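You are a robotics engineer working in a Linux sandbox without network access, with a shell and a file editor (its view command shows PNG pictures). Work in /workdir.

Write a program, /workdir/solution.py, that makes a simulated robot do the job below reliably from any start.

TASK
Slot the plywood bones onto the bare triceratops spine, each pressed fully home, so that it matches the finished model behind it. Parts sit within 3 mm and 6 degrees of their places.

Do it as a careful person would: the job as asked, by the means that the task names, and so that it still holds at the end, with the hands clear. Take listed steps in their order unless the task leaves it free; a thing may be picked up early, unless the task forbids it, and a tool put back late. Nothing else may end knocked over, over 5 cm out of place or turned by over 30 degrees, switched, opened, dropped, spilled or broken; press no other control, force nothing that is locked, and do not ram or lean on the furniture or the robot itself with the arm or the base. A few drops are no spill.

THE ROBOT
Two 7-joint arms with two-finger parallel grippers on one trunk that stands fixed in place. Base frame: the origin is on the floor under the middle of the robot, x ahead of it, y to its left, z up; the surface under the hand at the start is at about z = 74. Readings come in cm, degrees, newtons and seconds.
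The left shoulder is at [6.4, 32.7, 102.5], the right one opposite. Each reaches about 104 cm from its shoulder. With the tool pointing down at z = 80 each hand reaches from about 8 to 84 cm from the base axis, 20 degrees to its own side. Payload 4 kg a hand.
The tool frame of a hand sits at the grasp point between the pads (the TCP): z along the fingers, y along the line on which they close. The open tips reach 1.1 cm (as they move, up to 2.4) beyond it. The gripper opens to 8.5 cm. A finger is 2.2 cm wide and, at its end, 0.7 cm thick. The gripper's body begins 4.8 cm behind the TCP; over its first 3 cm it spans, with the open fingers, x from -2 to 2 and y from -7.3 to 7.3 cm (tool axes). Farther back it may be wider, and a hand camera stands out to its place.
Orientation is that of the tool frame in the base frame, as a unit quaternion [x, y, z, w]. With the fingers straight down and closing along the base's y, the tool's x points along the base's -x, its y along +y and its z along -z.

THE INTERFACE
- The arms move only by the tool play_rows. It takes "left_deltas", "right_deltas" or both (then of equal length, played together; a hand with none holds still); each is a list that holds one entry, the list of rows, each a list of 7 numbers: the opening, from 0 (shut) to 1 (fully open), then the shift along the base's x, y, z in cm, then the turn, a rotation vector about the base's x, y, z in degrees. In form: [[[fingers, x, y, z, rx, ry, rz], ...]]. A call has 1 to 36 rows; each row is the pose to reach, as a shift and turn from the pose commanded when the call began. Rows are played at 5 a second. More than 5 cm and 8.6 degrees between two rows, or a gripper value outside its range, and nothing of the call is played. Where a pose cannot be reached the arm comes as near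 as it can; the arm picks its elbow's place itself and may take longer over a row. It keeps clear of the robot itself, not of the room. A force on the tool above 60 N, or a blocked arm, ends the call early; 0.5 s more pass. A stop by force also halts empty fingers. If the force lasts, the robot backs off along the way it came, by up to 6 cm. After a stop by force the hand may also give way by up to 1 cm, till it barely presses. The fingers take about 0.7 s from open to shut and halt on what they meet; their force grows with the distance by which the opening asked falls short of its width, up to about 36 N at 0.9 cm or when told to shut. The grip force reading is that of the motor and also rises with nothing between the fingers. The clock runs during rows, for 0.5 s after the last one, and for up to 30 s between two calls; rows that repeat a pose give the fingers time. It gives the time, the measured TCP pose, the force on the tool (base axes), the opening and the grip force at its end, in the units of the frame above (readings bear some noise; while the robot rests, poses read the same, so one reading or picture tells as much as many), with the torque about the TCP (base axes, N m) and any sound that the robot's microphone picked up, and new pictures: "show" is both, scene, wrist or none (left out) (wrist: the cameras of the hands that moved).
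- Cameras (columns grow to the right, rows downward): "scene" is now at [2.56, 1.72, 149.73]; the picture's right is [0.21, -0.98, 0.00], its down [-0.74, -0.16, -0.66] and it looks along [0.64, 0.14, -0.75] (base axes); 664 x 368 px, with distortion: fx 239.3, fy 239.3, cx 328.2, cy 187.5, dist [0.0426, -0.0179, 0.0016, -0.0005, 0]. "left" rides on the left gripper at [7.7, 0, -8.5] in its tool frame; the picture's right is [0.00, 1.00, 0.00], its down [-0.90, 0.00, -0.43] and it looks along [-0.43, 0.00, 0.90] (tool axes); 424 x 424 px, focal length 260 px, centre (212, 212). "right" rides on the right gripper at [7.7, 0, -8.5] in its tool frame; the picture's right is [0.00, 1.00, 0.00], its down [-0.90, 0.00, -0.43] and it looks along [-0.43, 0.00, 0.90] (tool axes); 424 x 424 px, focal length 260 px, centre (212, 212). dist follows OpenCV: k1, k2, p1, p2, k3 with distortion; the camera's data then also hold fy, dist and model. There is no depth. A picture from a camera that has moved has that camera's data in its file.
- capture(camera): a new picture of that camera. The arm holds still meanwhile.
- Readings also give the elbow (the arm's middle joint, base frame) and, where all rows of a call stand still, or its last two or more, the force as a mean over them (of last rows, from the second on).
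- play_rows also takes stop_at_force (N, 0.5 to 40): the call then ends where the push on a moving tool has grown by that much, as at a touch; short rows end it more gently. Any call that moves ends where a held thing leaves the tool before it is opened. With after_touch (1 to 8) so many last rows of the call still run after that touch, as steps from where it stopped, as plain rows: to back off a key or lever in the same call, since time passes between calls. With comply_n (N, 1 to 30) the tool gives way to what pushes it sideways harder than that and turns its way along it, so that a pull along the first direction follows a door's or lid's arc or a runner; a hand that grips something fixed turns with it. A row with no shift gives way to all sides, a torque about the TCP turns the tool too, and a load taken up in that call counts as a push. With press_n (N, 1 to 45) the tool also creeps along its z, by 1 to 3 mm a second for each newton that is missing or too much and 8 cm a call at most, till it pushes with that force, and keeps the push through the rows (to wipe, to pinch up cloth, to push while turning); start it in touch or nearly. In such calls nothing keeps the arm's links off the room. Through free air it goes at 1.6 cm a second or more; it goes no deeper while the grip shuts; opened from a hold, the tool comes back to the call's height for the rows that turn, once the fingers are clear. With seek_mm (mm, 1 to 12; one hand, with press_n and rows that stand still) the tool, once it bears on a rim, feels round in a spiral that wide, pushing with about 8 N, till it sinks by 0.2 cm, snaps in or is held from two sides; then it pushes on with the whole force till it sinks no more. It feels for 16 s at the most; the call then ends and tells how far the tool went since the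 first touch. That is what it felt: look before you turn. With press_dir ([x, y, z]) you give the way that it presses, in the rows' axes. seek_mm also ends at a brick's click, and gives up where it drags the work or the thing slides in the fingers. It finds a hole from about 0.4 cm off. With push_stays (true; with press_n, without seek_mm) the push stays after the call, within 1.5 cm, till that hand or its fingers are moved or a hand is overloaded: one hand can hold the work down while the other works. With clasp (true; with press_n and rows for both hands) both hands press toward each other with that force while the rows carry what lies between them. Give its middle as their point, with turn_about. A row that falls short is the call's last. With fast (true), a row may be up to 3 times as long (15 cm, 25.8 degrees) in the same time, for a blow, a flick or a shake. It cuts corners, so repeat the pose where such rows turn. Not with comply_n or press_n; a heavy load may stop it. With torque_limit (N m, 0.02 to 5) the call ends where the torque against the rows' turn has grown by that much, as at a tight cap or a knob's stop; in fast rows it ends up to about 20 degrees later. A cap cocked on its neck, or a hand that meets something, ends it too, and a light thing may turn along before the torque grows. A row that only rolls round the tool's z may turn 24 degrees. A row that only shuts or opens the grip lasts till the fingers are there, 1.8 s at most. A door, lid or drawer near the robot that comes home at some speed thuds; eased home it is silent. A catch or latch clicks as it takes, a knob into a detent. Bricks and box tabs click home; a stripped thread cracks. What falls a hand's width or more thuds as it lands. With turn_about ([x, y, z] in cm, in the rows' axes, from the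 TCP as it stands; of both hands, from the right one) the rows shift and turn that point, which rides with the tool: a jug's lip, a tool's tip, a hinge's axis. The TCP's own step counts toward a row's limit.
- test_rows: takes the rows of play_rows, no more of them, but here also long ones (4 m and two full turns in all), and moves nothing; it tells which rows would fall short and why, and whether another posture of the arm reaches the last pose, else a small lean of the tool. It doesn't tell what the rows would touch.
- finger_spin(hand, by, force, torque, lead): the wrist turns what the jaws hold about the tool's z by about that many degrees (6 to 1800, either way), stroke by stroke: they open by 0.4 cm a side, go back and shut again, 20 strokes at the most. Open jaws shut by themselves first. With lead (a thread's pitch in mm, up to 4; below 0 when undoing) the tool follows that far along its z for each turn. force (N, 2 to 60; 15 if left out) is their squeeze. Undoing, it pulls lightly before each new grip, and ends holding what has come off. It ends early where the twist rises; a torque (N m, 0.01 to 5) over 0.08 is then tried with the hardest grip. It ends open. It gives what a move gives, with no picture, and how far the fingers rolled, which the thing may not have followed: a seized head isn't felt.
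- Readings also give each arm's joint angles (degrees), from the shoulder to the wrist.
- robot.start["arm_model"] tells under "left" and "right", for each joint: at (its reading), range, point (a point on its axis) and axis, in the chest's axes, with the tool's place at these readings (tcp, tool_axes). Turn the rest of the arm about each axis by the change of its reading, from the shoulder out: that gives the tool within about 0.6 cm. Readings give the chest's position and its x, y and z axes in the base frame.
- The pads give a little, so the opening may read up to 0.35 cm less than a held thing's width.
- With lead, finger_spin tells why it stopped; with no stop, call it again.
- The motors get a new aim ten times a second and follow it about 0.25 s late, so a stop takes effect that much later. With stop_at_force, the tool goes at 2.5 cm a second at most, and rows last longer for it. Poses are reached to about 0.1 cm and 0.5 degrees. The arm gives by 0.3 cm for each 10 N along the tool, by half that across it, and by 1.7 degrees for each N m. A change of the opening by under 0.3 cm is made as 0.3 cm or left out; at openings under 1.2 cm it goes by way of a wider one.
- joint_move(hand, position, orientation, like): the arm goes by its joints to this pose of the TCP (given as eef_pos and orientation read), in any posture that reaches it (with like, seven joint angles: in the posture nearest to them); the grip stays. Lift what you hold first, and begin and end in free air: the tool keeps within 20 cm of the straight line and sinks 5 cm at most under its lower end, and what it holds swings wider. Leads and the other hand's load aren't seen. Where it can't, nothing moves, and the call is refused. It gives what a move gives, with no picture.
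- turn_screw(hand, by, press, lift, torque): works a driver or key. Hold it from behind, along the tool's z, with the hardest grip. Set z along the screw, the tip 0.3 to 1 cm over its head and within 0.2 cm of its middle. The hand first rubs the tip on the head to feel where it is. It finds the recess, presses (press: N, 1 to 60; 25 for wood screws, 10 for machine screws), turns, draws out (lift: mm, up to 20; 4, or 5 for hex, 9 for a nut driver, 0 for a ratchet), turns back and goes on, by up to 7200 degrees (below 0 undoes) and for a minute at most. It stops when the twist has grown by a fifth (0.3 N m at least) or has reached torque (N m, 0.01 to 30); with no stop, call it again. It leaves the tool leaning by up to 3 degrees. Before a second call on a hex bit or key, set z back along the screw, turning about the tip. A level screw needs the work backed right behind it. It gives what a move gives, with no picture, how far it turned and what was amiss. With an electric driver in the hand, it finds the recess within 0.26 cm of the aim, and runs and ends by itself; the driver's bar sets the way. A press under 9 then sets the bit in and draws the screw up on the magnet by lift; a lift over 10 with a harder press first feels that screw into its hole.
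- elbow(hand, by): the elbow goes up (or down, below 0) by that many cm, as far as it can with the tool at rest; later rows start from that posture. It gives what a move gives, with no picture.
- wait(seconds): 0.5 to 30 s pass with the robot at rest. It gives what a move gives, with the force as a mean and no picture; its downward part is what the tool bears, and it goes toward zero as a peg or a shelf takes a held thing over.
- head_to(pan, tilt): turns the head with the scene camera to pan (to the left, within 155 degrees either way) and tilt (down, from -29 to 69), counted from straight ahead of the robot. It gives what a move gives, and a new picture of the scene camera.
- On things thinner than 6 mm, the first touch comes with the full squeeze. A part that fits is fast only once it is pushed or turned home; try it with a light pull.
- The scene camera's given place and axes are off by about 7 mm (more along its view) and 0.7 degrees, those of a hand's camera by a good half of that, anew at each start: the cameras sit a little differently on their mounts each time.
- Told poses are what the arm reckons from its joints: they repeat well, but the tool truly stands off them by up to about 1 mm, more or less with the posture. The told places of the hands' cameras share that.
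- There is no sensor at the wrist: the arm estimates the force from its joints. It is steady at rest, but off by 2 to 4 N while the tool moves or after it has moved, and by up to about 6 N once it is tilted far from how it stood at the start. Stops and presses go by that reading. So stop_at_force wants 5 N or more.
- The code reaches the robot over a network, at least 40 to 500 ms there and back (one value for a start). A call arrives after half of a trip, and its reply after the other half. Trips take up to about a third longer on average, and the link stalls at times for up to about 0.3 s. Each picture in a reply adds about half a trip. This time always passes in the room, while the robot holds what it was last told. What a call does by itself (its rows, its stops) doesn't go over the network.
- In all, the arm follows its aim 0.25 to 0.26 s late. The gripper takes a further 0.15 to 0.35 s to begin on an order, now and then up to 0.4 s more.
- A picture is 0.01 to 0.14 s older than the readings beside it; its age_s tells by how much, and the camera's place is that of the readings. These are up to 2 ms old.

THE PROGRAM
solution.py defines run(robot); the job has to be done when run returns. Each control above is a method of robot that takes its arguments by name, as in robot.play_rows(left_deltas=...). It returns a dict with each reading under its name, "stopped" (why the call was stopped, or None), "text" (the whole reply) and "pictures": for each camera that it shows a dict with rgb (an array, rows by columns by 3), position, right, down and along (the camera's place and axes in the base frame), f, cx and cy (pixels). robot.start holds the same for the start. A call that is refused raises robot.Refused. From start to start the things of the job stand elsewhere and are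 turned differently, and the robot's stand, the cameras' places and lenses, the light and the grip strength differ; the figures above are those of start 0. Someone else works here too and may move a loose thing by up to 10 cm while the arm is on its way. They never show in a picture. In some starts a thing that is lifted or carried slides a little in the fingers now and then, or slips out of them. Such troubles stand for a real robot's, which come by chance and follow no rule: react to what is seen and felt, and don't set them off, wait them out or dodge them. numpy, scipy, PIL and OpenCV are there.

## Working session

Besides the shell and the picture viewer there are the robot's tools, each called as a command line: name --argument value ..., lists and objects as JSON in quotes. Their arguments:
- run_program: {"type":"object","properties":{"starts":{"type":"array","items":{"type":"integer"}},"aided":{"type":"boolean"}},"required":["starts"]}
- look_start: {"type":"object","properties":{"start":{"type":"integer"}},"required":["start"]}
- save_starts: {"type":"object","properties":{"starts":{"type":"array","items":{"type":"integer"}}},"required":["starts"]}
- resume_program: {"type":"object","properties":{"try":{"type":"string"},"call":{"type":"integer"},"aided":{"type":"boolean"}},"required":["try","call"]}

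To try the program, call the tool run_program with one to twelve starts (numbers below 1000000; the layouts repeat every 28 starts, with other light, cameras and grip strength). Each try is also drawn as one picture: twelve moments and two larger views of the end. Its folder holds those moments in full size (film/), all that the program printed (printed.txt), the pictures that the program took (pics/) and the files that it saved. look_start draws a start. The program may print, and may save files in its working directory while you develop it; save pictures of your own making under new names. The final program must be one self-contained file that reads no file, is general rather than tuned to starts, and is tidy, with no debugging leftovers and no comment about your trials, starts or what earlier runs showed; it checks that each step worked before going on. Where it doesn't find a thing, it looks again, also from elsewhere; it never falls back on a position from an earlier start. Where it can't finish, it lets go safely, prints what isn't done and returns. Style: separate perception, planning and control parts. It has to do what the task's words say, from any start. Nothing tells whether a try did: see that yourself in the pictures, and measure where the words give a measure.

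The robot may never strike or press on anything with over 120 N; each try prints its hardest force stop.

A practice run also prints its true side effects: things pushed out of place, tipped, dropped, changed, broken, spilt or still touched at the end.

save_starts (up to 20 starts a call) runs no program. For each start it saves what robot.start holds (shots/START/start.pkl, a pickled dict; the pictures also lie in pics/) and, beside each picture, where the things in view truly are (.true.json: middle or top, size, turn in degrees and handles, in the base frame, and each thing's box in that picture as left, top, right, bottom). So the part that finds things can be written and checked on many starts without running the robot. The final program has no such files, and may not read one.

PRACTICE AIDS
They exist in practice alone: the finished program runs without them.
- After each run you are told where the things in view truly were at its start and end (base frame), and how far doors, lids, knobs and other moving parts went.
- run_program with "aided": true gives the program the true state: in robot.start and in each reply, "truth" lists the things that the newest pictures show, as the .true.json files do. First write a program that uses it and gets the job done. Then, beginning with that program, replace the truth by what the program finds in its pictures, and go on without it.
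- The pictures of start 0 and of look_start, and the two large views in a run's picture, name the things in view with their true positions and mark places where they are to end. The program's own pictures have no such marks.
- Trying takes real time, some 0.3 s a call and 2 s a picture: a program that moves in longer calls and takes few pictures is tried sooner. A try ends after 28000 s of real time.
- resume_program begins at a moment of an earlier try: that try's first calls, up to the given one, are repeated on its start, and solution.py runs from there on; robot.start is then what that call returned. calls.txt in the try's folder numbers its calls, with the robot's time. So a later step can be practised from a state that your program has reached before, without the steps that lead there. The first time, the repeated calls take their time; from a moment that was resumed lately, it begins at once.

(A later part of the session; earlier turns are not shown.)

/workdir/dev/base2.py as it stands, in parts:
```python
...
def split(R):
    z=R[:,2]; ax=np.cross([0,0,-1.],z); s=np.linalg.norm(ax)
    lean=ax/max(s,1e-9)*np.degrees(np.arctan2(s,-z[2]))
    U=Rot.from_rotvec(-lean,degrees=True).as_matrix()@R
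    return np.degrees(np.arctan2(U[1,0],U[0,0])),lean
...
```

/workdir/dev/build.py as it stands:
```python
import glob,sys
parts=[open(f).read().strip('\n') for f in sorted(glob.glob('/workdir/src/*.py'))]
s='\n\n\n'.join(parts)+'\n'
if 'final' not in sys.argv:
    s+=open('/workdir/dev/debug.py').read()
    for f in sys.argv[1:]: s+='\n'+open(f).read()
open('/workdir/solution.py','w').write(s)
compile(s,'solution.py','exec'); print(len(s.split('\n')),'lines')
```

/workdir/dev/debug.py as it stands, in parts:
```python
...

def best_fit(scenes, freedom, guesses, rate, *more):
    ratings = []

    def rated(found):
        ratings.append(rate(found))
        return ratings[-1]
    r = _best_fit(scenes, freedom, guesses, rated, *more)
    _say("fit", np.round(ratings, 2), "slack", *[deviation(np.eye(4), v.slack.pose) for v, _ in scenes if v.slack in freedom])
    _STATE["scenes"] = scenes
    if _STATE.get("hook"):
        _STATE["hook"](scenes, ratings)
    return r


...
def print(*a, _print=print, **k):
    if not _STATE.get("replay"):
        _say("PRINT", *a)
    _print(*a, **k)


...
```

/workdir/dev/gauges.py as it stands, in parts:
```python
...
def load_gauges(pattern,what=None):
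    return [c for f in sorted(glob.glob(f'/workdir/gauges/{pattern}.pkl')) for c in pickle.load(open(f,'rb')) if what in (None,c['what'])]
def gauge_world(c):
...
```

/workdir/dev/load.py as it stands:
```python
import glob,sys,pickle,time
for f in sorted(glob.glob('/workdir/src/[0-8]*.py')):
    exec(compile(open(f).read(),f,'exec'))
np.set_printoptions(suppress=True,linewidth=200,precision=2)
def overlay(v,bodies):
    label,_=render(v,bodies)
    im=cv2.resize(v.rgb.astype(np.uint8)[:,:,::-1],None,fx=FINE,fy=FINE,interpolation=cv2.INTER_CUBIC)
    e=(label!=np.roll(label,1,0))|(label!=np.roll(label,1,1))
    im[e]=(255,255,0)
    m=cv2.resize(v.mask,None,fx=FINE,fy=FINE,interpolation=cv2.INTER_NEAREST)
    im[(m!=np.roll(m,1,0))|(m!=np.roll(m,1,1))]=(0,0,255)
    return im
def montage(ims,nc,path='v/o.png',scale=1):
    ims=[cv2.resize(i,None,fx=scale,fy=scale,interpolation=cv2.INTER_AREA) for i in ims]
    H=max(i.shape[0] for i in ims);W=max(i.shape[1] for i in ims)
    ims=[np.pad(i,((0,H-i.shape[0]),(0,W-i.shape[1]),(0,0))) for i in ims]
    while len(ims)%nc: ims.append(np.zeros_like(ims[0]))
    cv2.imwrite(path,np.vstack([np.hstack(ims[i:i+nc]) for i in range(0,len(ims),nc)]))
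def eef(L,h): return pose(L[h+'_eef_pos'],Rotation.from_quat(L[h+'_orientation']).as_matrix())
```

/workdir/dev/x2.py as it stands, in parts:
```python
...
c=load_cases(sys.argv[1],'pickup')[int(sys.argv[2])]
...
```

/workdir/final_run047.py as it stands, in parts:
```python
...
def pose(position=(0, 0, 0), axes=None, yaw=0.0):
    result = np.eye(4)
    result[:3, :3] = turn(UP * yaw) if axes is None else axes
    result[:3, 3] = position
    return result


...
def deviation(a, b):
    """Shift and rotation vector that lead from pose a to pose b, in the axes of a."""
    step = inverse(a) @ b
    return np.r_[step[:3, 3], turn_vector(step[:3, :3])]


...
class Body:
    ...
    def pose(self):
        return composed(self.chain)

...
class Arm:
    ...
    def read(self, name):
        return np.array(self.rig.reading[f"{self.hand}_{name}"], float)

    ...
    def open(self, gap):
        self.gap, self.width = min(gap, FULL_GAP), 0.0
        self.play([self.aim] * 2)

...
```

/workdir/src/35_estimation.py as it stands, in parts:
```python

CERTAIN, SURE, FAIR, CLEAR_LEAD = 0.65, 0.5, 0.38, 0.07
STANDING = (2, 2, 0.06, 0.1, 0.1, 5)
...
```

```bash
cd /workdir && sed -i 's/^def best_fit(scenes, freedom, guesses, rate, \*more):/def best_fit(scenes, freedom, guesses, rate, *more, **named):/; s/r = _best_fit(scenes, freedom, guesses, rated, \*more)/r = _best_fit(scenes, freedom, guesses, rated, *more, **named)/' dev/debug.py && sed -n 84,104p dev/debug.py && cat > dev/h7.py <<'EOF'
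"""The new gauge and gauge_seated on the recorded cases."""
exec(open('/workdir/dev/gauges.py').read())
def one(c):
    w,piece,views=gauge_world(c); t=time.process_time(); start=piece.link.pose.copy()
    r=globals()[c['what']](w,piece,*views)
    ref=piece.seat if c['what']=='gauge_seated' else start
    return f"{c['run']} {c['n']:4d} {c['what']:12s} {piece.kind[:10]:10s} old {c['rating']:.2f} new {r:.2f} vs old {np.round(deviation(c['after'],piece.link.pose)[[0,2,4]],1)} vs prior {np.round(deviation(ref,piece.link.pose)[[0,2,4]],1)} {time.process_time()-t:.0f}s"
if __name__=='__main__':
    cases=load_gauges(sys.argv[1],sys.argv[2] if len(sys.argv)>2 else None)
    with Pool(2) as p:
        for line in p.imap(one,cases): print(line,flush=True)
EOF
timeout 570 python3 dev/h7.py 048_start240
```

```text
    return r


Rig.call = _logged_call
_best_fit = best_fit


def best_fit(scenes, freedom, guesses, rate, *more, **named):
    ratings = []

    def rated(found):
        ratings.append(rate(found))
        return ratings[-1]
    r = _best_fit(scenes, freedom, guesses, rated, *more, **named)
    _say("fit", np.round(ratings, 2), "slack", *[deviation(np.eye(4), v.slack.pose) for v, _ in scenes if v.slack in freedom])
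    _STATE["scenes"] = scenes
    if _STATE.get("hook"):
        _STATE["hook"](scenes, ratings)
    return r


048_start240   34 gauge        hip bone   old 0.44 new 0.45 vs old [ 0.1  0.  -5.1] vs prior [0.1 0.  0.3] 1s
048_start240   34 gauge        hip bone   old 0.44 new 0.44 vs old [-0.  -0.   0.2] vs prior [ 0.1  0.  -5. ] 1s
048_start240   37 gauge        hip bone   old 0.46 new 0.45 vs old [-0.   0.  -0.1] vs prior [-0.   0.1  0.4] 1s
048_start240   37 gauge        hip bone   old 0.46 new 0.45 vs old [-0.   0.  -0.1] vs prior [-0.   0.  -0.1] 1s
048_start240   45 gauge_seated hip bone   old 0.61 new 0.61 vs old [0. 0. 0.] vs prior [-0.  -0.  -0.3] 1s
048_start240   57 gauge        shoulder b old 0.54 new 0.54 vs old [0. 0. 0.] vs prior [-0.  -0.1  0.1] 9s
048_start240   60 gauge        shoulder b old 0.52 new 0.53 vs old [0. 0. 0.] vs prior [-0.1  0.1  0.1] 1s
048_start240   69 gauge_seated shoulder b old 0.53 new 0.53 vs old [0. 0. 0.] vs prior [ 0.  -0.   0.3] 1s
048_start240   80 gauge        hind leg   old 0.50 new 0.50 vs old [0. 0. 0.] vs prior [ 0.2  0.1 -1.2] 1s
048_start240   80 gauge        hind leg   old 0.50 new 0.50 vs old [0. 0. 0.] vs prior [ 0.   0.  -0.2] 1s
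048_start240   83 gauge        hind leg   old 0.48 new 0.49 vs old [-0.2  3.  -2.2] vs prior [-0.   0.   0.3] 1s
048_start240   83 gauge        hind leg   old 0.48 new 0.48 vs old [-0.  -1.1 -1. ] vs prior [-0.  -1.1  0.4] 11s
048_start240   88 gauge        hind leg   old 0.00 new 0.00 vs old [0. 0. 0.] vs prior [0. 0. 0.] 10s
048_start240   88 gauge        hind leg   old 0.00 new 0.00 vs old [0. 0. 0.] vs prior [0. 0. 0.] 10s
048_start240  139 gauge        hind leg   old 0.56 new 0.55 vs old [0. 0. 0.] vs prior [ 0.   0.1 -0.1] 10s
048_start240  142 gauge        hind leg   old 0.50 new 0.49 vs old [0. 0. 0.] vs prior [ 0.   0.  -0.1] 1s
048_start240  149 gauge_seated hind leg   old 0.58 new 0.58 vs old [0. 0. 0.] vs prior [ 0.  -0.1 -0.3] 1s
048_start240  159 gauge        foreleg    old 0.57 new 0.57 vs old [0. 0. 0.] vs prior [0.1 0.  0.6] 3s
048_start240  162 gauge        foreleg    old 0.61 new 0.61 vs old [0. 0. 0.] vs prior [-0.  -0.   0.2] 3s
048_start240  169 gauge_seated foreleg    old 0.60 new 0.60 vs old [0. 0. 0.] vs prior [ 0.  -0.1  0.4] 1s
048_start240  180 gauge        foreleg    old 0.54 new 0.54 vs old [0. 0. 0.] vs prior [-0.  -0.   0.6] 3s
048_start240  183 gauge        foreleg    old 0.57 new 0.57 vs old [0. 0. 0.] vs prior [-0.   0.1  0.8] 3s
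048_start240  189 gauge_seated foreleg    old 0.58 new 0.58 vs old [0. 0. 0.] vs prior [ 0.  -0.1 -0.2] 1s
048_start240  200 gauge        middle rib old 0.50 new 0.49 vs old [ 0.   0.  -0.1] vs prior [ 0.2  0.  -0.2] 4s
048_start240  200 gauge        middle rib old 0.50 new 0.49 vs old [-0.   0.  -0.1] vs prior [ 0.   0.  -0.1] 4s
048_start240  203 gauge        middle rib old 0.46 new 0.46 vs old [ 0.   0.  -0.1] vs prior [ 0.   0.  -0.3] 3s
048_start240  203 gauge        middle rib old 0.45 new 0.46 vs old [ 0.   0.  -0.2] vs prior [ 0.   0.  -0.1] 3s
048_start240  213 gauge_seated middle rib old 0.62 new 0.63 vs old [0. 0. 0.] vs prior [-0.   0.1 -0.2] 1s
048_start240  226 gauge        long rib   old 0.59 new 0.60 vs old [0. 0. 0.] vs prior [ 0.  -0.1  0. ] 24s
048_start240  229 gauge        long rib   old 0.56 new 0.57 vs old [0. 0. 0.] vs prior [ 0.   0.  -0.3] 4s
048_start240  237 gauge_seated long rib   old 0.63 new 0.63 vs old [0. 0. 0.] vs prior [ 0.  -0.   0.2] 2s
048_start240  251 gauge        short rib  old 0.46 new 0.46 vs old [0. 0. 0.] vs prior [-0.1 -0.1 -0.6] 4s
048_start240  251 gauge        short rib  old 0.46 new 0.46 vs old [0. 0. 0.] vs prior [ 0.  -0.   0.1] 3s
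048_start240  254 gauge        short rib  old 0.46 new 0.46 vs old [-0.2  0.2 16. ] vs prior [0.1 0.1 1.1] 28s
048_start240  254 gauge        short rib  old 0.46 new 0.46 vs old [-0.3  0.2 15.3] vs prior [-0.2  0.2 15.1] 29s
048_start240  257 gauge        short rib  old 0.43 new 0.43 vs old [0. 0. 0.] vs prior [-0.3  0.1 14. ] 25s
048_start240  257 gauge        short rib  old 0.43 new 0.44 vs old [0. 0. 0.] vs prior [-0.  -0.   0.1] 24s
048_start240  260 gauge        short rib  old 0.45 new 0.45 vs old [-0.3  0.1 13.9] vs prior [-0.1  0.   2. ] 29s
048_start240  260 gauge        short rib  old 0.45 new 0.45 vs old [0. 0. 0.] vs prior [0.  0.1 2.8] 29s
048_start240  266 gauge        short rib  old 0.46 new 0.46 vs old [0. 0. 0.] vs prior [-0.  -0.   1.6] 27s
048_start240  266 gauge        short rib  old 0.46 new 0.46 vs old [0. 0. 0.] vs prior [-0.1 -0.   0.8] 27s
048_start240  280 gauge_seated short rib  old 0.00 new 0.00 vs old [0. 0. 0.] vs prior [0. 0. 0.] 2s
048_start240  283 gauge_seated short rib  old 0.00 new 0.00 vs old [0. 0. 0.] vs prior [0. 0. 0.] 2s
048_start240  330 gauge        short rib  old 0.48 new 0.48 vs old [ 0.1  0.  -2. ] vs prior [-0.2 -0.   0.9] 3s
048_start240  330 gauge        short rib  old 0.48 new 0.48 vs old [0. 0. 0.] vs prior [ 0.  -0.  -0.2] 3s
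048_start240  333 gauge        short rib  old 0.46 new 0.47 vs old [  0.3   0.1 -12.4] vs prior [-0.1  0.1 -2.1] 28s
048_start240  333 gauge        short rib  old 0.46 new 0.46 vs old [-0.3  0.  11.4] vs prior [-0.   0.1 -2.5] 28s
048_start240  336 gauge        short rib  old 0.50 new 0.49 vs old [  0.3   0.1 -11.6] vs prior [ 0.1  0.1 -1.8] 23s
048_start240  339 gauge        short rib  old 0.48 new 0.48 vs old [-0.3 -0.1 11.8] vs prior [ 0.  -0.1 -1.9] 23s
048_start240  339 gauge        short rib  old 0.48 new 0.48 vs old [0. 0. 0.] vs prior [ 0.1 -0.1 -0.3] 26s
048_start240  350 gauge_seated short rib  old 0.46 new 0.46 vs old [0. 0. 0.] vs prior [ 0.  -0.   0.2] 2s
048_start240  362 gauge        frill      old 0.50 new 0.50 vs old [0. 0. 0.] vs prior [ 0.1 -0.2 -0.1] 30s
048_start240  362 gauge        frill      old 0.50 new 0.49 vs old [0. 0. 0.] vs prior [ 0. -0. -0.] 29s
048_start240  365 gauge        frill      old 0.51 new 0.50 vs old [0. 0. 0.] vs prior [-0.   0.  -0.6] 29s
048_start240  372 gauge_seated frill      old 0.53 new 0.53 vs old [0. 0. 0.] vs prior [ 0.  -0.   0.5] 2s
048_start240  406 gauge        hind leg   old 0.50 new 0.49 vs old [ 0.   0.  -0.1] vs prior [-0.3 -0.1  0.9] 24s
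048_start240  409 gauge        hind leg   old 0.50 new 0.50 vs old [0. 0. 0.] vs prior [-0.   0.2  0.1] 23s
048_start240  409 gauge        hind leg   old 0.50 new 0.50 vs old [-0.   0.2  0.4] vs prior [-0.  0. -0.] 21s
048_start240  422 gauge_seated hind leg   old 0.50 new 0.50 vs old [0. 0. 0.] vs prior [-0.  -0.   0.1] 2s
```

```bash
cd /workdir && sed -i 's/^CERTAIN, SURE, FAIR, CLEAR_LEAD = 0.65,/CERTAIN, SURE, FAIR, CLEAR_LEAD = 0.6,/' src/35_estimation.py && python3 dev/build.py && awk 'length>124' src/*.py; ls runs/047_start245 runs/047_start245/pics | head -30; cat runs/047_start245/printed.txt runs/047_start239/printed.txt
```

```text
3003 lines
runs/047_start245:
calls.txt
film
film.png
pics
printed.txt
solution.py

runs/047_start245/pics:
000_left.json
000_left.png
000_right.json
000_right.png
000_scene.json
000_scene.png
005_scene.json
005_scene.png
007_left.json
007_left.png
010_left.json
010_left.png
012_left.json
012_left.png
015_left.json
015_left.png
018_right.json
018_right.png
021_right.json
021_right.png
023_right.json
middle rib: the piece slipped out of the left hand
foreleg: it has not snapped home
```

run_program --starts '[240,245]' --aided true

```text
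start 240: the program ran to its end; ended at 831 s after 254 calls; force stops 0; side effects: none; picture: runs/049_start240/film.png
truly, at the start (base frame, cm): dinosaur spine middle [59.7, -12.2, 80.8], turned 156.0 degrees; middle rib middle [70.0, 19.0, 78.1], turned 159.0 degrees; long rib middle [74.3, 18.1, 78.9], turned 159.0 degrees; short rib middle [65.9, 20.5, 77.4], turned 159.0 degrees; brown hip bone middle [71.0, 9.2, 77.3], turned 159.0 degrees; green hind leg middle [60.6, -33.4, 79.6], turned -72.0 degrees; green hind leg middle [63.0, -41.0, 79.6], turned -72.0 degrees; yellow shoulder bone middle [66.9, 10.7, 77.3], turned 159.0 degrees; blue foreleg middle [55.8, -34.9, 79.3], turned -72.0 degrees; blue foreleg middle [58.2, -42.5, 79.3], turned -72.0 degrees; orange frill middle [62.6, 11.8, 77.7], turned 159.0 degrees; bone holder middle [68.3, 14.5, 74.9], turned -111.0 degrees; leg holder middle [59.4, -37.9, 74.9], turned -72.0 degrees
truly, at the end (base frame, cm): dinosaur spine middle [59.7, -12.2, 80.8], turned 156.0 degrees; middle rib middle [63.0, -13.7, 85.4], turned 157.0 degrees; long rib middle [60.4, -12.5, 84.6], turned -24.0 degrees; short rib middle [57.9, -11.3, 85.8], turned -24.0 degrees; brown hip bone middle [65.5, -14.8, 86.1], turned 156.0 degrees; green hind leg middle [64.9, -18.4, 81.8], turned 156.0 degrees; green hind leg middle [67.7, -12.0, 81.8], turned 156.0 degrees; yellow shoulder bone middle [55.3, -10.2, 85.6], turned 155.0 degrees; blue foreleg middle [53.0, -13.0, 81.4], turned 155.0 degrees; blue foreleg middle [55.9, -6.6, 81.4], turned 156.0 degrees; orange frill middle [52.2, -8.8, 86.1], turned 156.0 degrees; leg holder middle [59.3, -38.0, 74.9], turned -72.0 degrees
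done 10 CPU 293 calls 254 t 830.8

start 245: the program ran to its end; ended at 603 s after 241 calls; force stops 0; side effects: none; picture: runs/049_start245/film.png
truly, at the start (base frame, cm): dinosaur spine middle [62.6, -4.7, 80.8], turned 99.0 degrees; middle rib middle [72.2, 29.7, 78.1], turned 180.0 degrees; long rib middle [76.6, 30.4, 78.9], turned 180.0 degrees; short rib middle [67.8, 29.7, 77.4], turned 180.0 degrees; brown hip bone middle [76.5, 20.9, 77.3], turned 180.0 degrees; green hind leg middle [66.7, -30.8, 79.6], turned -114.0 degrees; green hind leg middle [63.4, -38.1, 79.6], turned -114.0 degrees; yellow shoulder bone middle [72.1, 20.9, 77.3], turned 180.0 degrees; blue foreleg middle [62.1, -28.7, 79.3], turned -114.0 degrees; blue foreleg middle [58.9, -36.1, 79.3], turned -114.0 degrees; orange frill middle [67.7, 20.4, 77.7], turned 180.0 degrees; leg holder middle [62.8, -33.4, 74.9], turned -114.0 degrees
truly, at the end (base frame, cm): dinosaur spine middle [62.6, -4.7, 80.8], turned 99.0 degrees; middle rib middle [63.2, -8.2, 85.4], turned -81.0 degrees; long rib middle [62.7, -5.4, 84.6], turned -81.0 degrees; short rib middle [62.3, -2.7, 85.8], turned -81.0 degrees; brown hip bone middle [63.6, -11.0, 86.1], turned -81.0 degrees; green hind leg middle [67.2, -11.3, 81.8], turned 100.0 degrees; green hind leg middle [60.3, -12.4, 81.8], turned 99.0 degrees; yellow shoulder bone middle [61.9, 0.1, 85.6], turned -81.0 degrees; blue foreleg middle [65.2, 1.6, 81.4], turned 99.0 degrees; blue foreleg middle [58.3, 0.5, 81.4], turned 99.0 degrees; orange frill middle [61.3, 3.5, 86.1], turned -81.0 degrees; leg holder middle [62.7, -33.4, 74.9], turned -114.0 degrees
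done 10 CPU 119 calls 241 t 602.8
```

```bash
cd /workdir && cat src/50_control.py; sed -n 100,200p runs/047_start239/calls.txt | cut -c1-200
```

```text
# ======================================================================================
# Control: moving an arm, gripping and pressing
# ======================================================================================

MOST_ROWS = 36
TOUCH = 8
MOUTH_PUSH, HOME_PUSH = 14, 47
MOUTH_HEIGHT = 1.5
EDGE_SQUEEZE = 0.5
MOST_TWIST = 45


class Rig:
    """The robot, its latest readings, and whether a snap has been heard since that was last cleared."""

    def __init__(self, robot):
        self.robot, self.reading, self.snapped = robot, dict(robot.start), False

    def call(self, name, **arguments):
        try:
            reply = getattr(self.robot, name)(**arguments)
        except self.robot.Refused as refusal:
            raise Trouble(f"{name} was refused: {refusal}") from refusal
        self.reading.update(reply)
        self.snapped = self.snapped or "snap" in reply["text"]
        return reply


class Arm:
    """One arm. aim is the pose that it was last told, link is where its tool is, and width is that of what it holds."""

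    def __init__(self, rig, hand):
        self.rig, self.hand, self.found = rig, hand, True
        self.model = ArmModel(rig.robot.start, hand)
        self.bias, self.gap, self.width = np.zeros(3), FULL_GAP, 0.0
        self.aim = self.tool
        self.link, self.mount = Link(self.aim), Link()
        self.camera = camera_on_tool(self.aim, camera_pose(rig.robot.start["pictures"][hand]))
        self.calibrated = False

    def read(self, name):
        return np.array(self.rig.reading[f"{self.hand}_{name}"], float)

    @property
    def tool(self):
        return pose(self.read("eef_pos") + self.bias, Rotation.from_quat(self.read("orientation")).as_matrix())

    @property
    def shape(self):
        return hand_shape(self.width or self.gap)

    @property
    def holding(self):
        return self.read("finger_gap") > self.gap + PLY / 3 and self.read("grasp_force") > 10

    @property
    def twisted(self):
        """Whether the first and third joints have wound up against each other."""
        return abs(self.read("joint angles")[2]) > MOST_TWIST

    def check_hold(self):
        if self.width and not self.holding:
            self.aim = self.tool
            raise Trouble(f"the piece slipped out of the {self.hand} hand")
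        if self.width:
            self.width = float(self.read("finger_gap"))

    def picture(self):
        """A picture from the hand's camera, whose told place also gives the tool's pose more finely."""
        picture = self.rig.call("capture", camera=self.hand)["pictures"][self.hand]
        self.check_hold()
        self.link.pose = camera_pose(picture) @ inverse(self.camera)
        self.bias += 0.4 * (self.link.pose[:3, 3] - self.tool[:3, 3])
        step = 0.35 * deviation(self.aim, self.link.pose)
        self.aim = self.aim @ pose(step[:3], turn(step[3:]))
        return picture

    def play(self, poses, **options):
        """Plays the poses as rows. Tells whether all of them ran."""
        while poses:
            turns = [turn_vector(tool[:3, :3] @ self.aim[:3, :3].T) for tool in poses[:MOST_ROWS]]
            turns = list(itertools.takewhile(lambda vector: np.linalg.norm(vector) < 150, turns))
            rows = [np.r_[self.gap / FULL_GAP, tool[:3, 3] - self.aim[:3, 3], vector].tolist()
                    for tool, vector in zip(poses, turns)]
            reply = self.rig.call("play_rows", **{f"{self.hand}_deltas": [rows]}, **options)
            self.link.pose = self.tool
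            self.aim, poses = self.tool if reply["stopped"] else poses[len(rows) - 1], poses[len(rows):]
            self.check_hold()
            if reply["stopped"]:
                return False
        return True

    def follow(self, legs, stride=4.0, **options):
        """Follows paths one after another, pausing at the corners. Tells whether it arrived."""
        poses = []
        for leg in legs:
            poses += thinned(poses[-1] if poses else self.aim, leg, stride) + leg[-1:]
        self.play(poses + poses[-1:], **options)
        if poses and np.any(np.array(separation(self.tool, poses[-1])) > (0.4, 2.0)):
            self.aim = self.tool
            return False
        return True

    def line(self, *goals):
        """Straight paths through these poses."""
        return [line_path(self.model, start, goal, np.zeros(3)) for start, goal in zip((self.aim, *goals), goals)]

    def feel(self, legs, force=TOUCH):
        """Follows paths slowly, stopping at a touch. Tells whether it arrived."""
        return self.follow(legs, 0.8, stop_at_force=force)

    def open(self, gap):
        self.gap, self.width = min(gap, FULL_GAP), 0.0
        self.play([self.aim] * 2)

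    def grasp(self, width=PLY):
        """Shuts the fingers. Tells whether they hold something of about that width.

        Edges are then squeezed only lightly, so that the jaws do not snap shut on a piece that slips.
        """
        self.open(0)
        if self.holding and -0.25 * width - 0.1 < self.read("finger_gap") - width < 0.1 * width + 0.2:
            self.width = float(self.read("finger_gap"))
        if self.width > 3 * PLY:
            self.gap = self.width - EDGE_SQUEEZE
        return self.width > 0

    def unwind(self):
        """Goes by the joints to the parking pose and posture. Tells whether it could."""
        park = self.model.park
        try:
            self.rig.call("joint_move", hand=self.hand, position=park[:3, 3].tolist(), like=list(PARK_POSTURE),
                          orientation=Rotation.from_matrix(park[:3, :3]).as_quat().tolist())
        except Trouble:
            return False
        self.aim = self.link.pose = self.tool
        self.check_hold()
        return True

    def raise_elbow(self):
        """Brings the elbow back up if it has swung aside."""
        sunk = self.model.elbow(self.aim)[2] - self.read("elbow")[2]
        if sunk > 6:
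            self.rig.call("elbow", hand=self.hand, by=float(sunk - 1))
            self.link.pose = self.tool
            self.check_hold()

    def press(self, home):
        """Goes down to a pose and pushes harder and harder, giving way sideways, until something snaps.

        At the slot's mouth it pushes only gently. Tells whether it got near that pose and came to bear there.
        """
        idle, bore = self.read("contact_force"), False
        self.follow(self.line(shifted(home, UP * (self.aim[2, 3] - home[2, 3])), home), 0.3, stop_at_force=TOUCH)
        for _ in range(14):
            force, height = self.read("contact_force") - idle, self.tool[2, 3] - home[2, 3]
            inside, step = height < 0.5, np.r_[np.clip(0.03 * force[:2], -0.2, 0.2), -0.5]
            bore = bore or (inside and force[2] > TOUCH)
            if (self.rig.snapped or force[2] > (HOME_PUSH if inside else MOUTH_PUSH) or not -0.5 < height < MOUTH_HEIGHT
                    or not self.play([shifted(self.aim, step * share) for share in (0.5, 1)])):
                break
        self.relax()
        return bore

    def relax(self):
        """Takes the push off without moving what is held."""
        self.play(self.line(self.tool)[0])
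100 262.3 s play_rows
101 267.2 s play_rows
102 270.6 s play_rows
103 275.9 s play_rows
104 281.2 s play_rows
105 283.5 s play_rows
106 283.6 s capture
107 283.7 s capture
108 291.1 s play_rows
109 291.1 s capture
110 291.2 s capture
111 296.7 s play_rows
112 297.7 s play_rows
113 298.6 s play_rows
114 299.6 s play_rows
115 301.3 s play_rows
116 302.7 s play_rows
117 305.1 s play_rows
118 305.1 s capture
119 310.6 s play_rows
120 313.2 s play_rows
121 313.2 s capture
122 315.7 s play_rows
123 321.8 s play_rows
124 323.6 s play_rows
125 325.1 s play_rows
126 329.5 s play_rows
127 331.2 s play_rows
128 331.3 s capture
129 331.4 s capture
130 338.9 s play_rows
131 338.9 s capture
132 339.0 s capture
133 343.9 s play_rows
134 344.9 s play_rows
135 345.8 s play_rows
136 346.8 s play_rows
137 347.7 s play_rows
138 348.7 s play_rows
139 349.6 s play_rows
140 351.4 s play_rows
141 352.7 s play_rows
142 355.3 s play_rows
143 355.3 s capture
144 360.4 s play_rows
145 362.1 s play_rows
146 362.1 s capture
147 368.5 s play_rows
148 371.1 s play_rows
149 374.6 s play_rows
150 374.6 s capture
151 381.8 s play_rows
152 381.9 s capture
153 388.5 s play_rows
154 391.1 s play_rows
155 391.1 s capture
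156 415.8 s play_rows
157 418.2 s play_rows
158 419.9 s play_rows
159 424.0 s play_rows
160 426.1 s play_rows
161 427.6 s play_rows
162 436.6 s play_rows
163 446.9 s play_rows
164 448.8 s elbow
165 450.5 s play_rows
166 450.6 s capture
167 453.9 s play_rows
168 454.0 s capture
169 456.2 s play_rows
170 456.3 s capture
171 459.3 s play_rows
172 462.9 s play_rows
173 464.2 s play_rows
174 465.6 s play_rows
175 469.1 s play_rows
176 473.5 s play_rows
177 478.1 s play_rows
178 479.7 s play_rows
179 480.6 s play_rows
180 480.7 s capture
181 484.7 s play_rows
182 484.7 s capture
183 486.9 s play_rows
184 487.0 s capture
185 489.5 s play_rows
186 493.1 s play_rows
187 494.4 s play_rows
188 495.8 s play_rows
189 499.3 s play_rows
190 503.3 s play_rows
191 508.3 s play_rows
192 509.4 s play_rows
193 514.5 s play_rows
194 521.0 s play_rows
195 521.0 s capture
196 521.1 s capture
197 528.8 s play_rows
198 528.9 s capture
199 529.0 s capture
200 531.8 s play_rows
```

```bash
cd /workdir && ls runs/047_start239/pics | grep png | sed -n 25,60p | tr '\n' ' '; python3 - <<'EOF'
import cv2,glob,numpy as np
fs=[f for n in (131,132,143,146,150,152,155,166) for f in glob.glob(f'runs/047_start239/pics/{n:03d}_*.png')]
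print(fs)
ims=[cv2.imread(f) for f in fs]
while len(ims)%4: ims.append(np.zeros_like(ims[0]))
cv2.imwrite('v/o.png',np.vstack([np.hstack(ims[i:i+4]) for i in range(0,len(ims),4)]))
EOF
```

```text
089_right.png 093_right.png 104_right.png 105_left.png 108_right.png 109_left.png 118_left.png 120_right.png 132_right.png 133_left.png 136_right.png 137_left.png 145_left.png 149_right.png 157_right.png 158_left.png 160_right.png 161_left.png 173_left.png 176_left.png 181_right.png 183_right.png 187_right.png 200_right.png 202_left.png 204_left.png 215_left.png 217_right.png 219_right.png 231_right.png 232_left.png 235_right.png 236_left.png 238_right.png 239_left.png 246_left.png ['runs/047_start239/pics/132_right.png']
```

View /workdir/v/o.png

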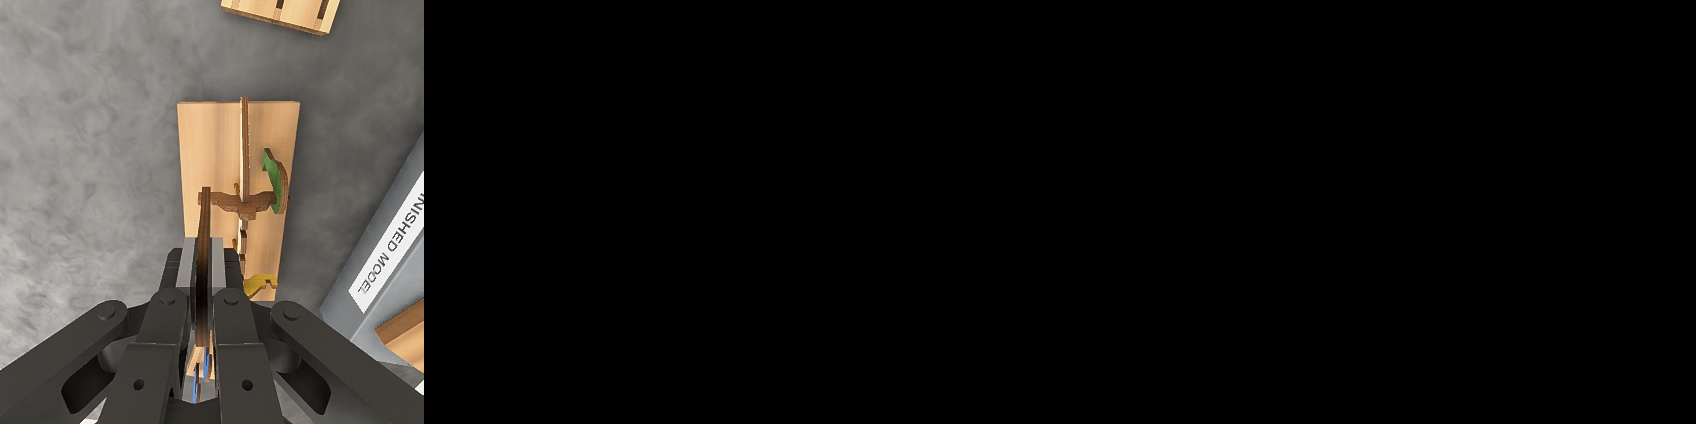

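```bash
cd /workdir && cat > dev/caps.py <<'EOF'
"""Pictures of a run by call number: dev/caps.py RUN from to [columns]"""
import cv2,glob,numpy as np,sys
run,a,b=sys.argv[1],int(sys.argv[2]),int(sys.argv[3]); nc=int(sys.argv[4]) if len(sys.argv)>4 else 4
calls=[int(l.split()[0]) for l in open(f'runs/{run}/calls.txt') if l.split()[0].isdigit() and l.split()[-1]=='capture']
pics=sorted(f for f in glob.glob(f'runs/{run}/pics/*.png') if 'scene' not in f and '/000_' not in f)
print(len(calls),len(pics))
ims=[]
for n,f in zip(calls,pics):
    if a<=n<=b:
        im=cv2.imread(f); cv2.putText(im,f"{n} {f.split('_')[-1][0]}",(5,22),0,0.7,(0,255,255),2); ims.append(im)
while len(ims)%nc: ims.append(np.zeros_like(ims[0]))
cv2.imwrite('v/o.png',np.vstack([np.hstack(ims[i:i+nc]) for i in range(0,len(ims),nc)]))
EOF
python3 dev/caps.py 047_start239 128 170
```

```text
86 86
```

View /workdir/v/o.png

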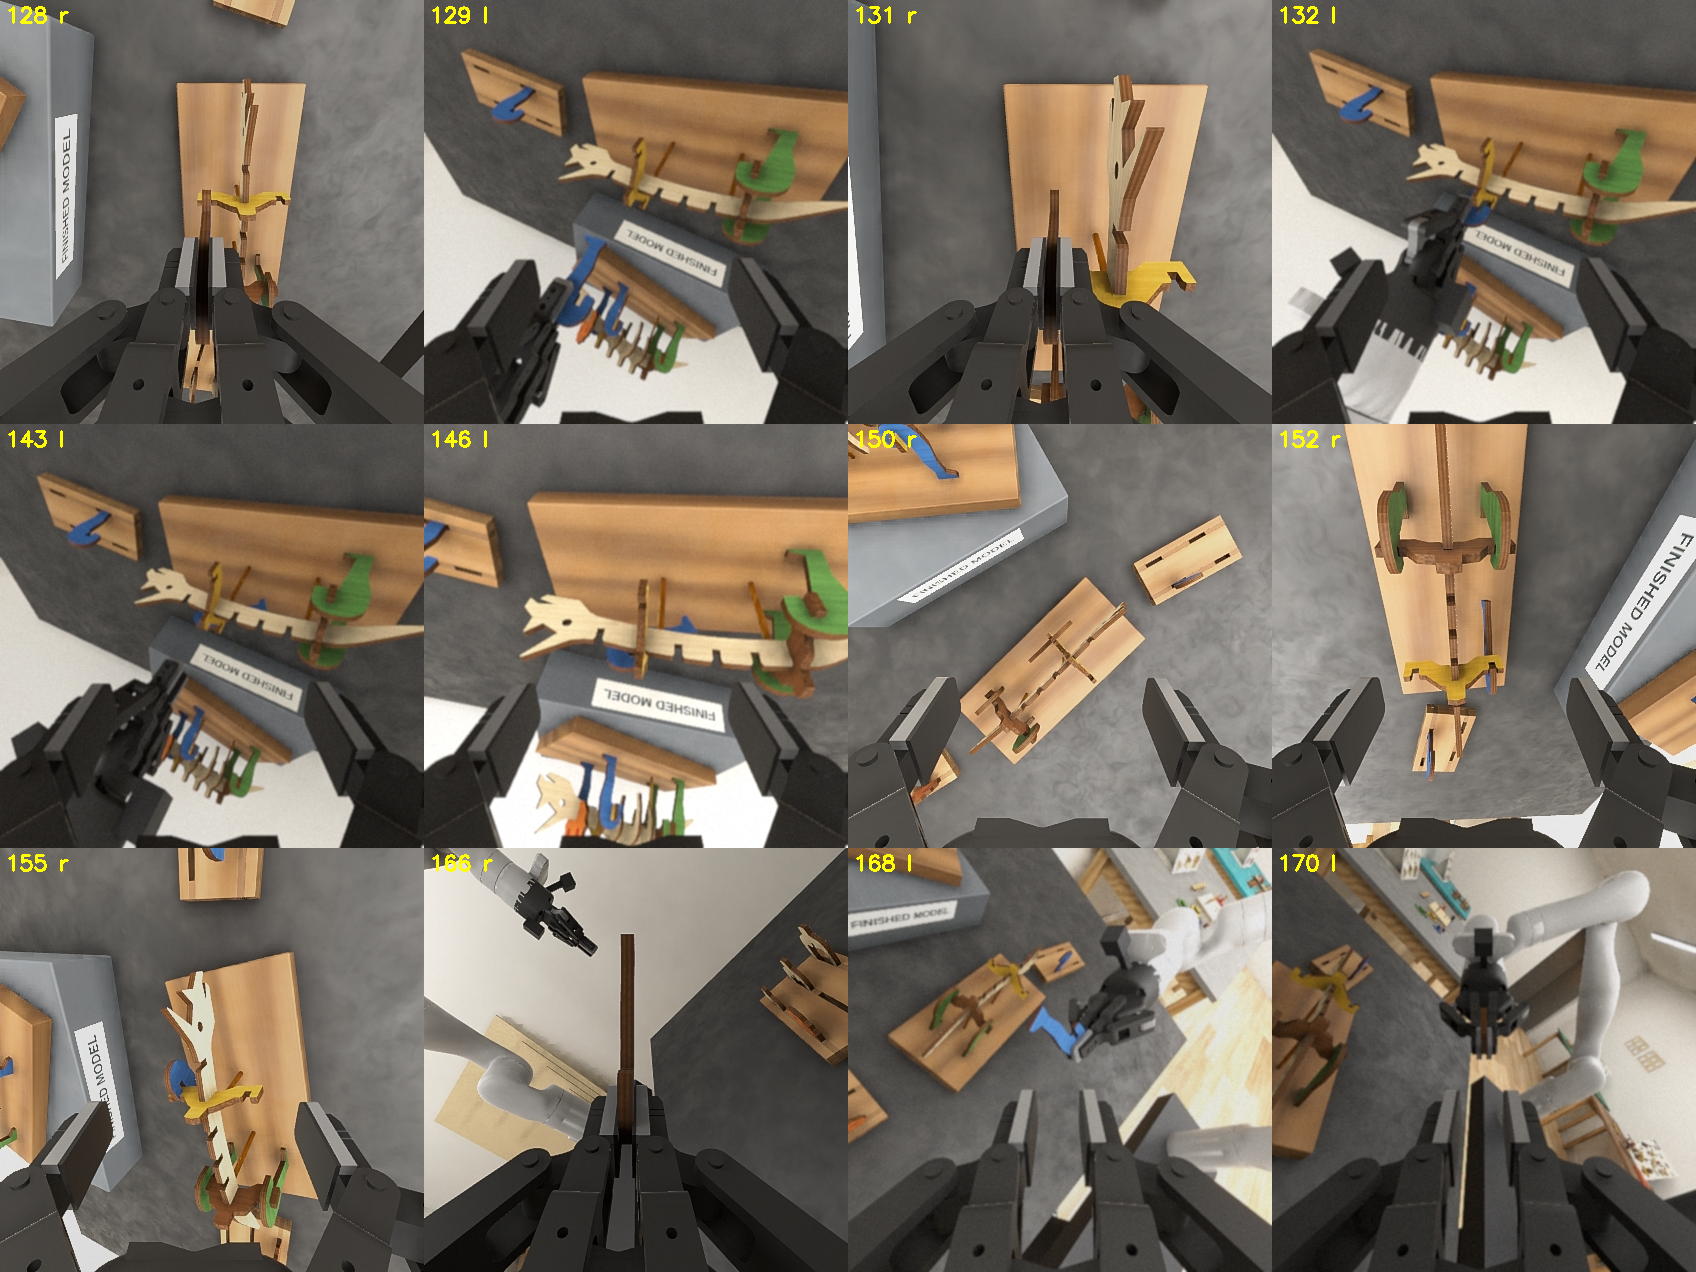

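```bash
cd /workdir && cat dev/d2.py dev/d5.py dev/d8.py; cat dev/build.py; cat dev/short.sh
```

```text
# practice only: lets pieces go on the way, to practise getting them back
DROP_CHANCE = 0.3
_play, _take = Arm.play, Job.take


def _dropping_take(self, step):
    if "rng" not in _STATE:
        _STATE["rng"] = np.random.default_rng(int(self.rig.reading["t"] * 1000))
    rng = _STATE["rng"]
    _STATE["fuse"] = None
    _take(self, step)
    if rng.random() < DROP_CHANCE:
        _STATE["fuse"] = int(rng.choice([rng.integers(1, 9), rng.integers(1, 30)]))


def _dropping_play(self, poses, **options):
    if self.width and _STATE.get("fuse") is not None:
        if _STATE["fuse"] < len(poses[:30]) and not options:
            cut, _STATE["fuse"] = _STATE["fuse"], None
            poses = (poses + poses[-1:] * 3)[:cut + 3]
            rows = [np.r_[0.2 * (i >= cut), t[:3, 3] - self.aim[:3, 3], turn_vector(t[:3, :3] @ self.aim[:3, :3].T)].tolist() for i, t in enumerate(poses)]
            _say("DROP")
            self.rig.call("play_rows", **{self.hand + "_deltas": [rows + rows[-1:] * 2]})
            self.aim = self.link.pose = self.tool
            return _play(self, [self.aim] * 3)
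        _STATE["fuse"] = max(_STATE["fuse"] - len(poses), 0)
    return _play(self, poses, **options)


Job.take, Arm.play = _dropping_take, _dropping_play
# practice only: lets pieces go on the way, to practise getting them back
DROP_CHANCE = 0.3
_play, _take = Arm.play, Job.take


def _dropping_take(self, step):
    if "rng" not in _STATE:
        _STATE["rng"] = np.random.default_rng(int(self.rig.reading["t"] * 1000))
    rng = _STATE["rng"]
    _STATE["fuse"] = None
    _take(self, step)
    if rng.random() < (1 if step.kind == "frill" else 0.12):
        _STATE["fuse"] = int(rng.choice([rng.integers(1, 9), rng.integers(1, 30)]))


def _dropping_play(self, poses, **options):
    if self.width and _STATE.get("fuse") is not None:
        if _STATE["fuse"] < len(poses[:30]) and not options:
            cut, _STATE["fuse"] = _STATE["fuse"], None
            poses = (poses + poses[-1:] * 3)[:cut + 3]
            rows = [np.r_[0.2 * (i >= cut), t[:3, 3] - self.aim[:3, 3], turn_vector(t[:3, :3] @ self.aim[:3, :3].T)].tolist() for i, t in enumerate(poses)]
            _say("DROP")
            self.rig.call("play_rows", **{self.hand + "_deltas": [rows + rows[-1:] * 2]})
            self.aim = self.link.pose = self.tool
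            return _play(self, [self.aim] * 3)
        _STATE["fuse"] = max(_STATE["fuse"] - len(poses), 0)
    return _play(self, poses, **options)


Job.take, Arm.play = _dropping_take, _dropping_play
# practice only: aims every piece a little beside its slot
_home8, _bias8 = Job.home, {}


def _biased_home(self, piece):
    if piece not in _bias8:
        rng = _bias8.setdefault("rng", np.random.default_rng(int(self.rig.reading["t"] * 1000)))
        _bias8[piece] = rng.uniform(0.1, 0.26) * turn(UP * rng.uniform(0, 360))[:, 0]
        _say("BIAS", piece.kind, _bias8[piece] @ self.world.spine.link.pose[:3, :3])
    return shifted(_home8(self, piece), _bias8[piece])


Job.home = _biased_home
import glob,sys
parts=[open(f).read().strip('\n') for f in sorted(glob.glob('/workdir/src/*.py'))]
s='\n\n\n'.join(parts)+'\n'
if 'final' not in sys.argv:
    s+=open('/workdir/dev/debug.py').read()
    for f in sys.argv[1:]: s+='\n'+open(f).read()
open('/workdir/solution.py','w').write(s)
compile(s,'solution.py','exec'); print(len(s.split('\n')),'lines')
sed -n "$2p" $1 | sed -E 's/ \[-?[0-9]+(, -?[0-9]+){6}\]//; s/ +/ /g; s/slack.*//; s/STOP stopped in row/STOP/; s/\((left|right) hand\).*//' | cut -c1-140
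```

```bash
cd /workdir && python3 dev/build.py dev/d2.py
```

```text
3034 lines
```

run_program --starts '[400,401,402,403]' --aided true

```text
start 400: the program ran to its end; ended at 980 s after 339 calls; force stops 0; side effects: none; picture: runs/050_start400/film.png
truly, at the start (base frame, cm): dinosaur spine middle [55.7, -0.7, 80.8], turned -159.0 degrees; middle rib middle [61.0, 33.8, 78.1], turned 170.0 degrees; long rib middle [65.5, 33.8, 78.9], turned 170.0 degrees; short rib middle [56.7, 34.5, 77.4], turned 170.0 degrees; brown hip bone middle [63.9, 24.4, 77.3], turned 170.0 degrees; green hind leg middle [70.4, -19.0, 79.6], turned -86.0 degrees; green hind leg middle [71.0, -26.9, 79.6], turned -86.0 degrees; yellow shoulder bone middle [59.6, 25.1, 77.3], turned 170.0 degrees; blue foreleg middle [65.4, -19.3, 79.3], turned -86.0 degrees; blue foreleg middle [66.0, -27.3, 79.3], turned -86.0 degrees; orange frill middle [55.2, 25.4, 77.7], turned 170.0 degrees; bone holder middle [60.2, 29.1, 74.9], turned -100.0 degrees; leg holder middle [68.2, -23.1, 74.9], turned -86.0 degrees
truly, at the end (base frame, cm): dinosaur spine middle [55.7, -0.7, 80.8], turned -159.0 degrees; middle rib middle [59.0, 0.5, 85.4], turned 21.0 degrees; long rib middle [56.4, -0.4, 84.6], turned -159.0 degrees; short rib middle [53.7, -1.5, 85.8], turned 21.0 degrees; brown hip bone middle [61.6, 1.5, 86.1], turned -159.0 degrees; green hind leg middle [61.1, 5.1, 81.8], turned -159.0 degrees; green hind leg middle [63.6, -1.4, 81.8], turned -159.0 degrees; yellow shoulder bone middle [51.1, -2.5, 85.6], turned -159.0 degrees; blue foreleg middle [49.0, 0.5, 81.4], turned -159.0 degrees; blue foreleg middle [51.5, -6.1, 81.4], turned -159.0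 degrees; orange frill middle [48.0, -3.7, 86.1], turned -159.0 degrees
hind leg: the piece slipped out of the right hand
frill: the piece slipped out of the left hand
done 10 CPU 158 calls 339 t 980.0

start 401: the program ran to its end; ended at 1263 s after 410 calls; force stops 0; side effects: none; picture: runs/050_start401/film.png
truly, at the start (base frame, cm): dinosaur spine middle [70.9, 2.1, 80.8], turned -94.0 degrees; middle rib middle [56.2, 35.5, 78.1], turned -169.0 degrees; long rib middle [60.4, 37.0, 78.9], turned -169.0 degrees; short rib middle [51.9, 34.7, 77.4], turned -169.0 degrees; brown hip bone middle [62.1, 27.7, 77.3], turned -169.0 degrees; green hind leg middle [71.3, -23.2, 79.6], turned -62.0 degrees; green hind leg middle [75.1, -30.3, 79.6], turned -62.0 degrees; yellow shoulder bone middle [57.8, 26.9, 77.3], turned -169.0 degrees; blue foreleg middle [66.9, -25.6, 79.3], turned -62.0 degrees; blue foreleg middle [70.7, -32.6, 79.3], turned -62.0 degrees; orange frill middle [53.6, 25.6, 77.7], turned -169.0 degrees; bone holder middle [57.1, 30.8, 74.9], turned -79.0 degrees
truly, at the end (base frame, cm): dinosaur spine middle [66.8, 2.0, 80.8], turned -94.0 degrees; middle rib middle [67.1, 5.5, 85.4], turned 86.0 degrees; long rib middle [66.8, 2.8, 84.6], turned -94.0 degrees; short rib middle [66.7, 0.0, 85.8], turned -94.0 degrees; brown hip bone middle [67.2, 8.3, 86.1], turned -94.0 degrees; green hind leg middle [70.8, 9.0, 81.8], turned -94.0 degrees; green hind leg middle [63.8, 9.4, 81.8], turned -94.0 degrees; yellow shoulder bone middle [66.5, -2.8, 85.6], turned -94.0 degrees; blue foreleg middle [69.9, -4.0, 81.4], turned -94.0 degrees; blue foreleg middle [62.9, -3.5, 81.4], turned -94.0 degrees; orange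 frill middle [66.2, -6.2, 86.1], turned 86.0 degrees; bone holder middle [56.9, 30.8, 74.9], turned -80.0 degrees
foreleg: the piece slipped out of the right hand
middle rib: the piece slipped out of the left hand
long rib: the piece slipped out of the left hand
frill: the piece slipped out of the left hand
done 10 CPU 294 calls 410 t 1262.9

start 402: the program ran to its end; ended at 1249 s after 455 calls; force stops 0; side effects: none; picture: runs/050_start402/film.png
truly, at the start (base frame, cm): dinosaur spine middle [70.2, -2.0, 80.8], turned -136.0 degrees; middle rib middle [74.3, 34.8, 78.1], turned -178.0 degrees; long rib middle [78.6, 35.6, 78.9], turned -178.0 degrees; short rib middle [69.9, 34.6, 77.4], turned -178.0 degrees; brown hip bone middle [79.0, 26.1, 77.3], turned -178.0 degrees; green hind leg middle [62.4, -29.4, 79.6], turned -52.0 degrees; green hind leg middle [67.3, -35.7, 79.6], turned -52.0 degrees; yellow shoulder bone middle [74.6, 26.0, 77.3], turned -178.0 degrees; blue foreleg middle [58.4, -32.4, 79.3], turned -52.0 degrees; blue foreleg middle [63.3, -38.8, 79.3], turned -52.0 degrees; orange frill middle [70.2, 25.3, 77.7], turned -178.0 degrees; leg holder middle [62.8, -34.1, 74.9], turned -52.0 degrees
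truly, at the end (base frame, cm): dinosaur spine middle [66.2, -2.0, 80.8], turned -136.0 degrees; middle rib middle [68.8, 0.5, 85.4], turned 44.0 degrees; long rib middle [66.8, -1.5, 84.6], turned 44.0 degrees; short rib middle [64.8, -3.4, 85.8], turned -136.0 degrees; brown hip bone middle [70.8, 2.4, 86.1], turned -136.0 degrees; green hind leg middle [73.8, 0.5, 81.8], turned -136.0 degrees; green hind leg middle [69.0, 5.5, 81.8], turned -136.0 degrees; yellow shoulder bone middle [62.7, -5.4, 85.6], turned -136.0 degrees; blue foreleg middle [64.5, -8.5, 81.4], turned -136.0 degrees; blue foreleg middle [59.6, -3.5, 81.4], turned -136.0 degrees; orange frill middle [60.3, -7.7, 86.1], turned -136.0 degrees; leg holder middle [62.7, -34.2, 74.9], turned -52.0 degrees
hind leg: the piece slipped out of the right hand
hind leg: the grasp does not suit its seat
hind leg: the piece slipped out of the right hand
foreleg: the piece slipped out of the right hand
foreleg: the piece slipped out of the right hand
middle rib: the piece slipped out of the left hand
done 10 CPU 257 calls 455 t 1248.8

start 403: the program ran to its end; ended at 1005 s after 359 calls; force stops 0; side effects: none; picture: runs/050_start403/film.png
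truly, at the start (base frame, cm): dinosaur spine middle [64.5, 8.9, 80.8], turned -109.0 degrees; middle rib middle [62.6, 47.5, 78.1], turned 154.0 degrees; long rib middle [66.8, 46.2, 78.9], turned 154.0 degrees; short rib middle [58.6, 49.5, 77.4], turned 154.0 degrees; brown hip bone middle [62.6, 37.7, 77.3], turned 154.0 degrees; green hind leg middle [59.2, -16.9, 79.6], turned -93.0 degrees; green hind leg middle [58.8, -24.9, 79.6], turned -93.0 degrees; yellow shoulder bone middle [58.7, 39.6, 77.3], turned 154.0 degrees; blue foreleg middle [54.2, -16.6, 79.3], turned -93.0 degrees; blue foreleg middle [53.8, -24.6, 79.3], turned -93.0 degrees; orange frill middle [54.5, 41.1, 77.7], turned 154.0 degrees; bone holder middle [60.5, 43.2, 74.9], turned -116.0 degrees; leg holder middle [56.5, -20.7, 74.9], turned -93.0 degrees
truly, at the end (base frame, cm): dinosaur spine middle [64.5, 8.9, 80.8], turned -109.0 degrees; middle rib middle [65.7, 12.3, 85.4], turned -108.0 degrees; long rib middle [64.8, 9.6, 84.6], turned 71.0 degrees; short rib middle [63.8, 7.0, 85.8], turned 71.0 degrees; brown hip bone middle [66.6, 14.9, 86.1], turned 71.0 degrees; green hind leg middle [70.2, 14.6, 81.8], turned -109.0 degrees; green hind leg middle [63.6, 16.9, 81.8], turned -109.0 degrees; yellow shoulder bone middle [62.9, 4.3, 85.6], turned 71.0 degrees; blue foreleg middle [59.3, 4.6, 81.4], turned -109.0 degrees; blue foreleg middle [65.9, 2.3, 81.4], turned -109.0 degrees; orange frill middle [61.8, 1.1, 86.1], turned 71.0 degrees; bone holder middle [60.4, 43.3, 74.9], turned -116.0 degrees
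hind leg: the piece slipped out of the left hand
middle rib: the piece slipped out of the left hand
short rib: the piece slipped out of the left hand
done 10 CPU 210 calls 359 t 1005.4
```

```bash
cd /workdir && python3 dev/build.py final && awk 'length>124' solution.py; grep -nE "_STATE|_say|truth|pickle|open\(['\"]" solution.py; cp solution.py final_run051.py; rm -rf src_ctx15; cp -r src src_ctx15; python3 -m pyflakes solution.py 2>&1 | head
```

```text
2780 lines
python3.13: No module named pyflakes
```

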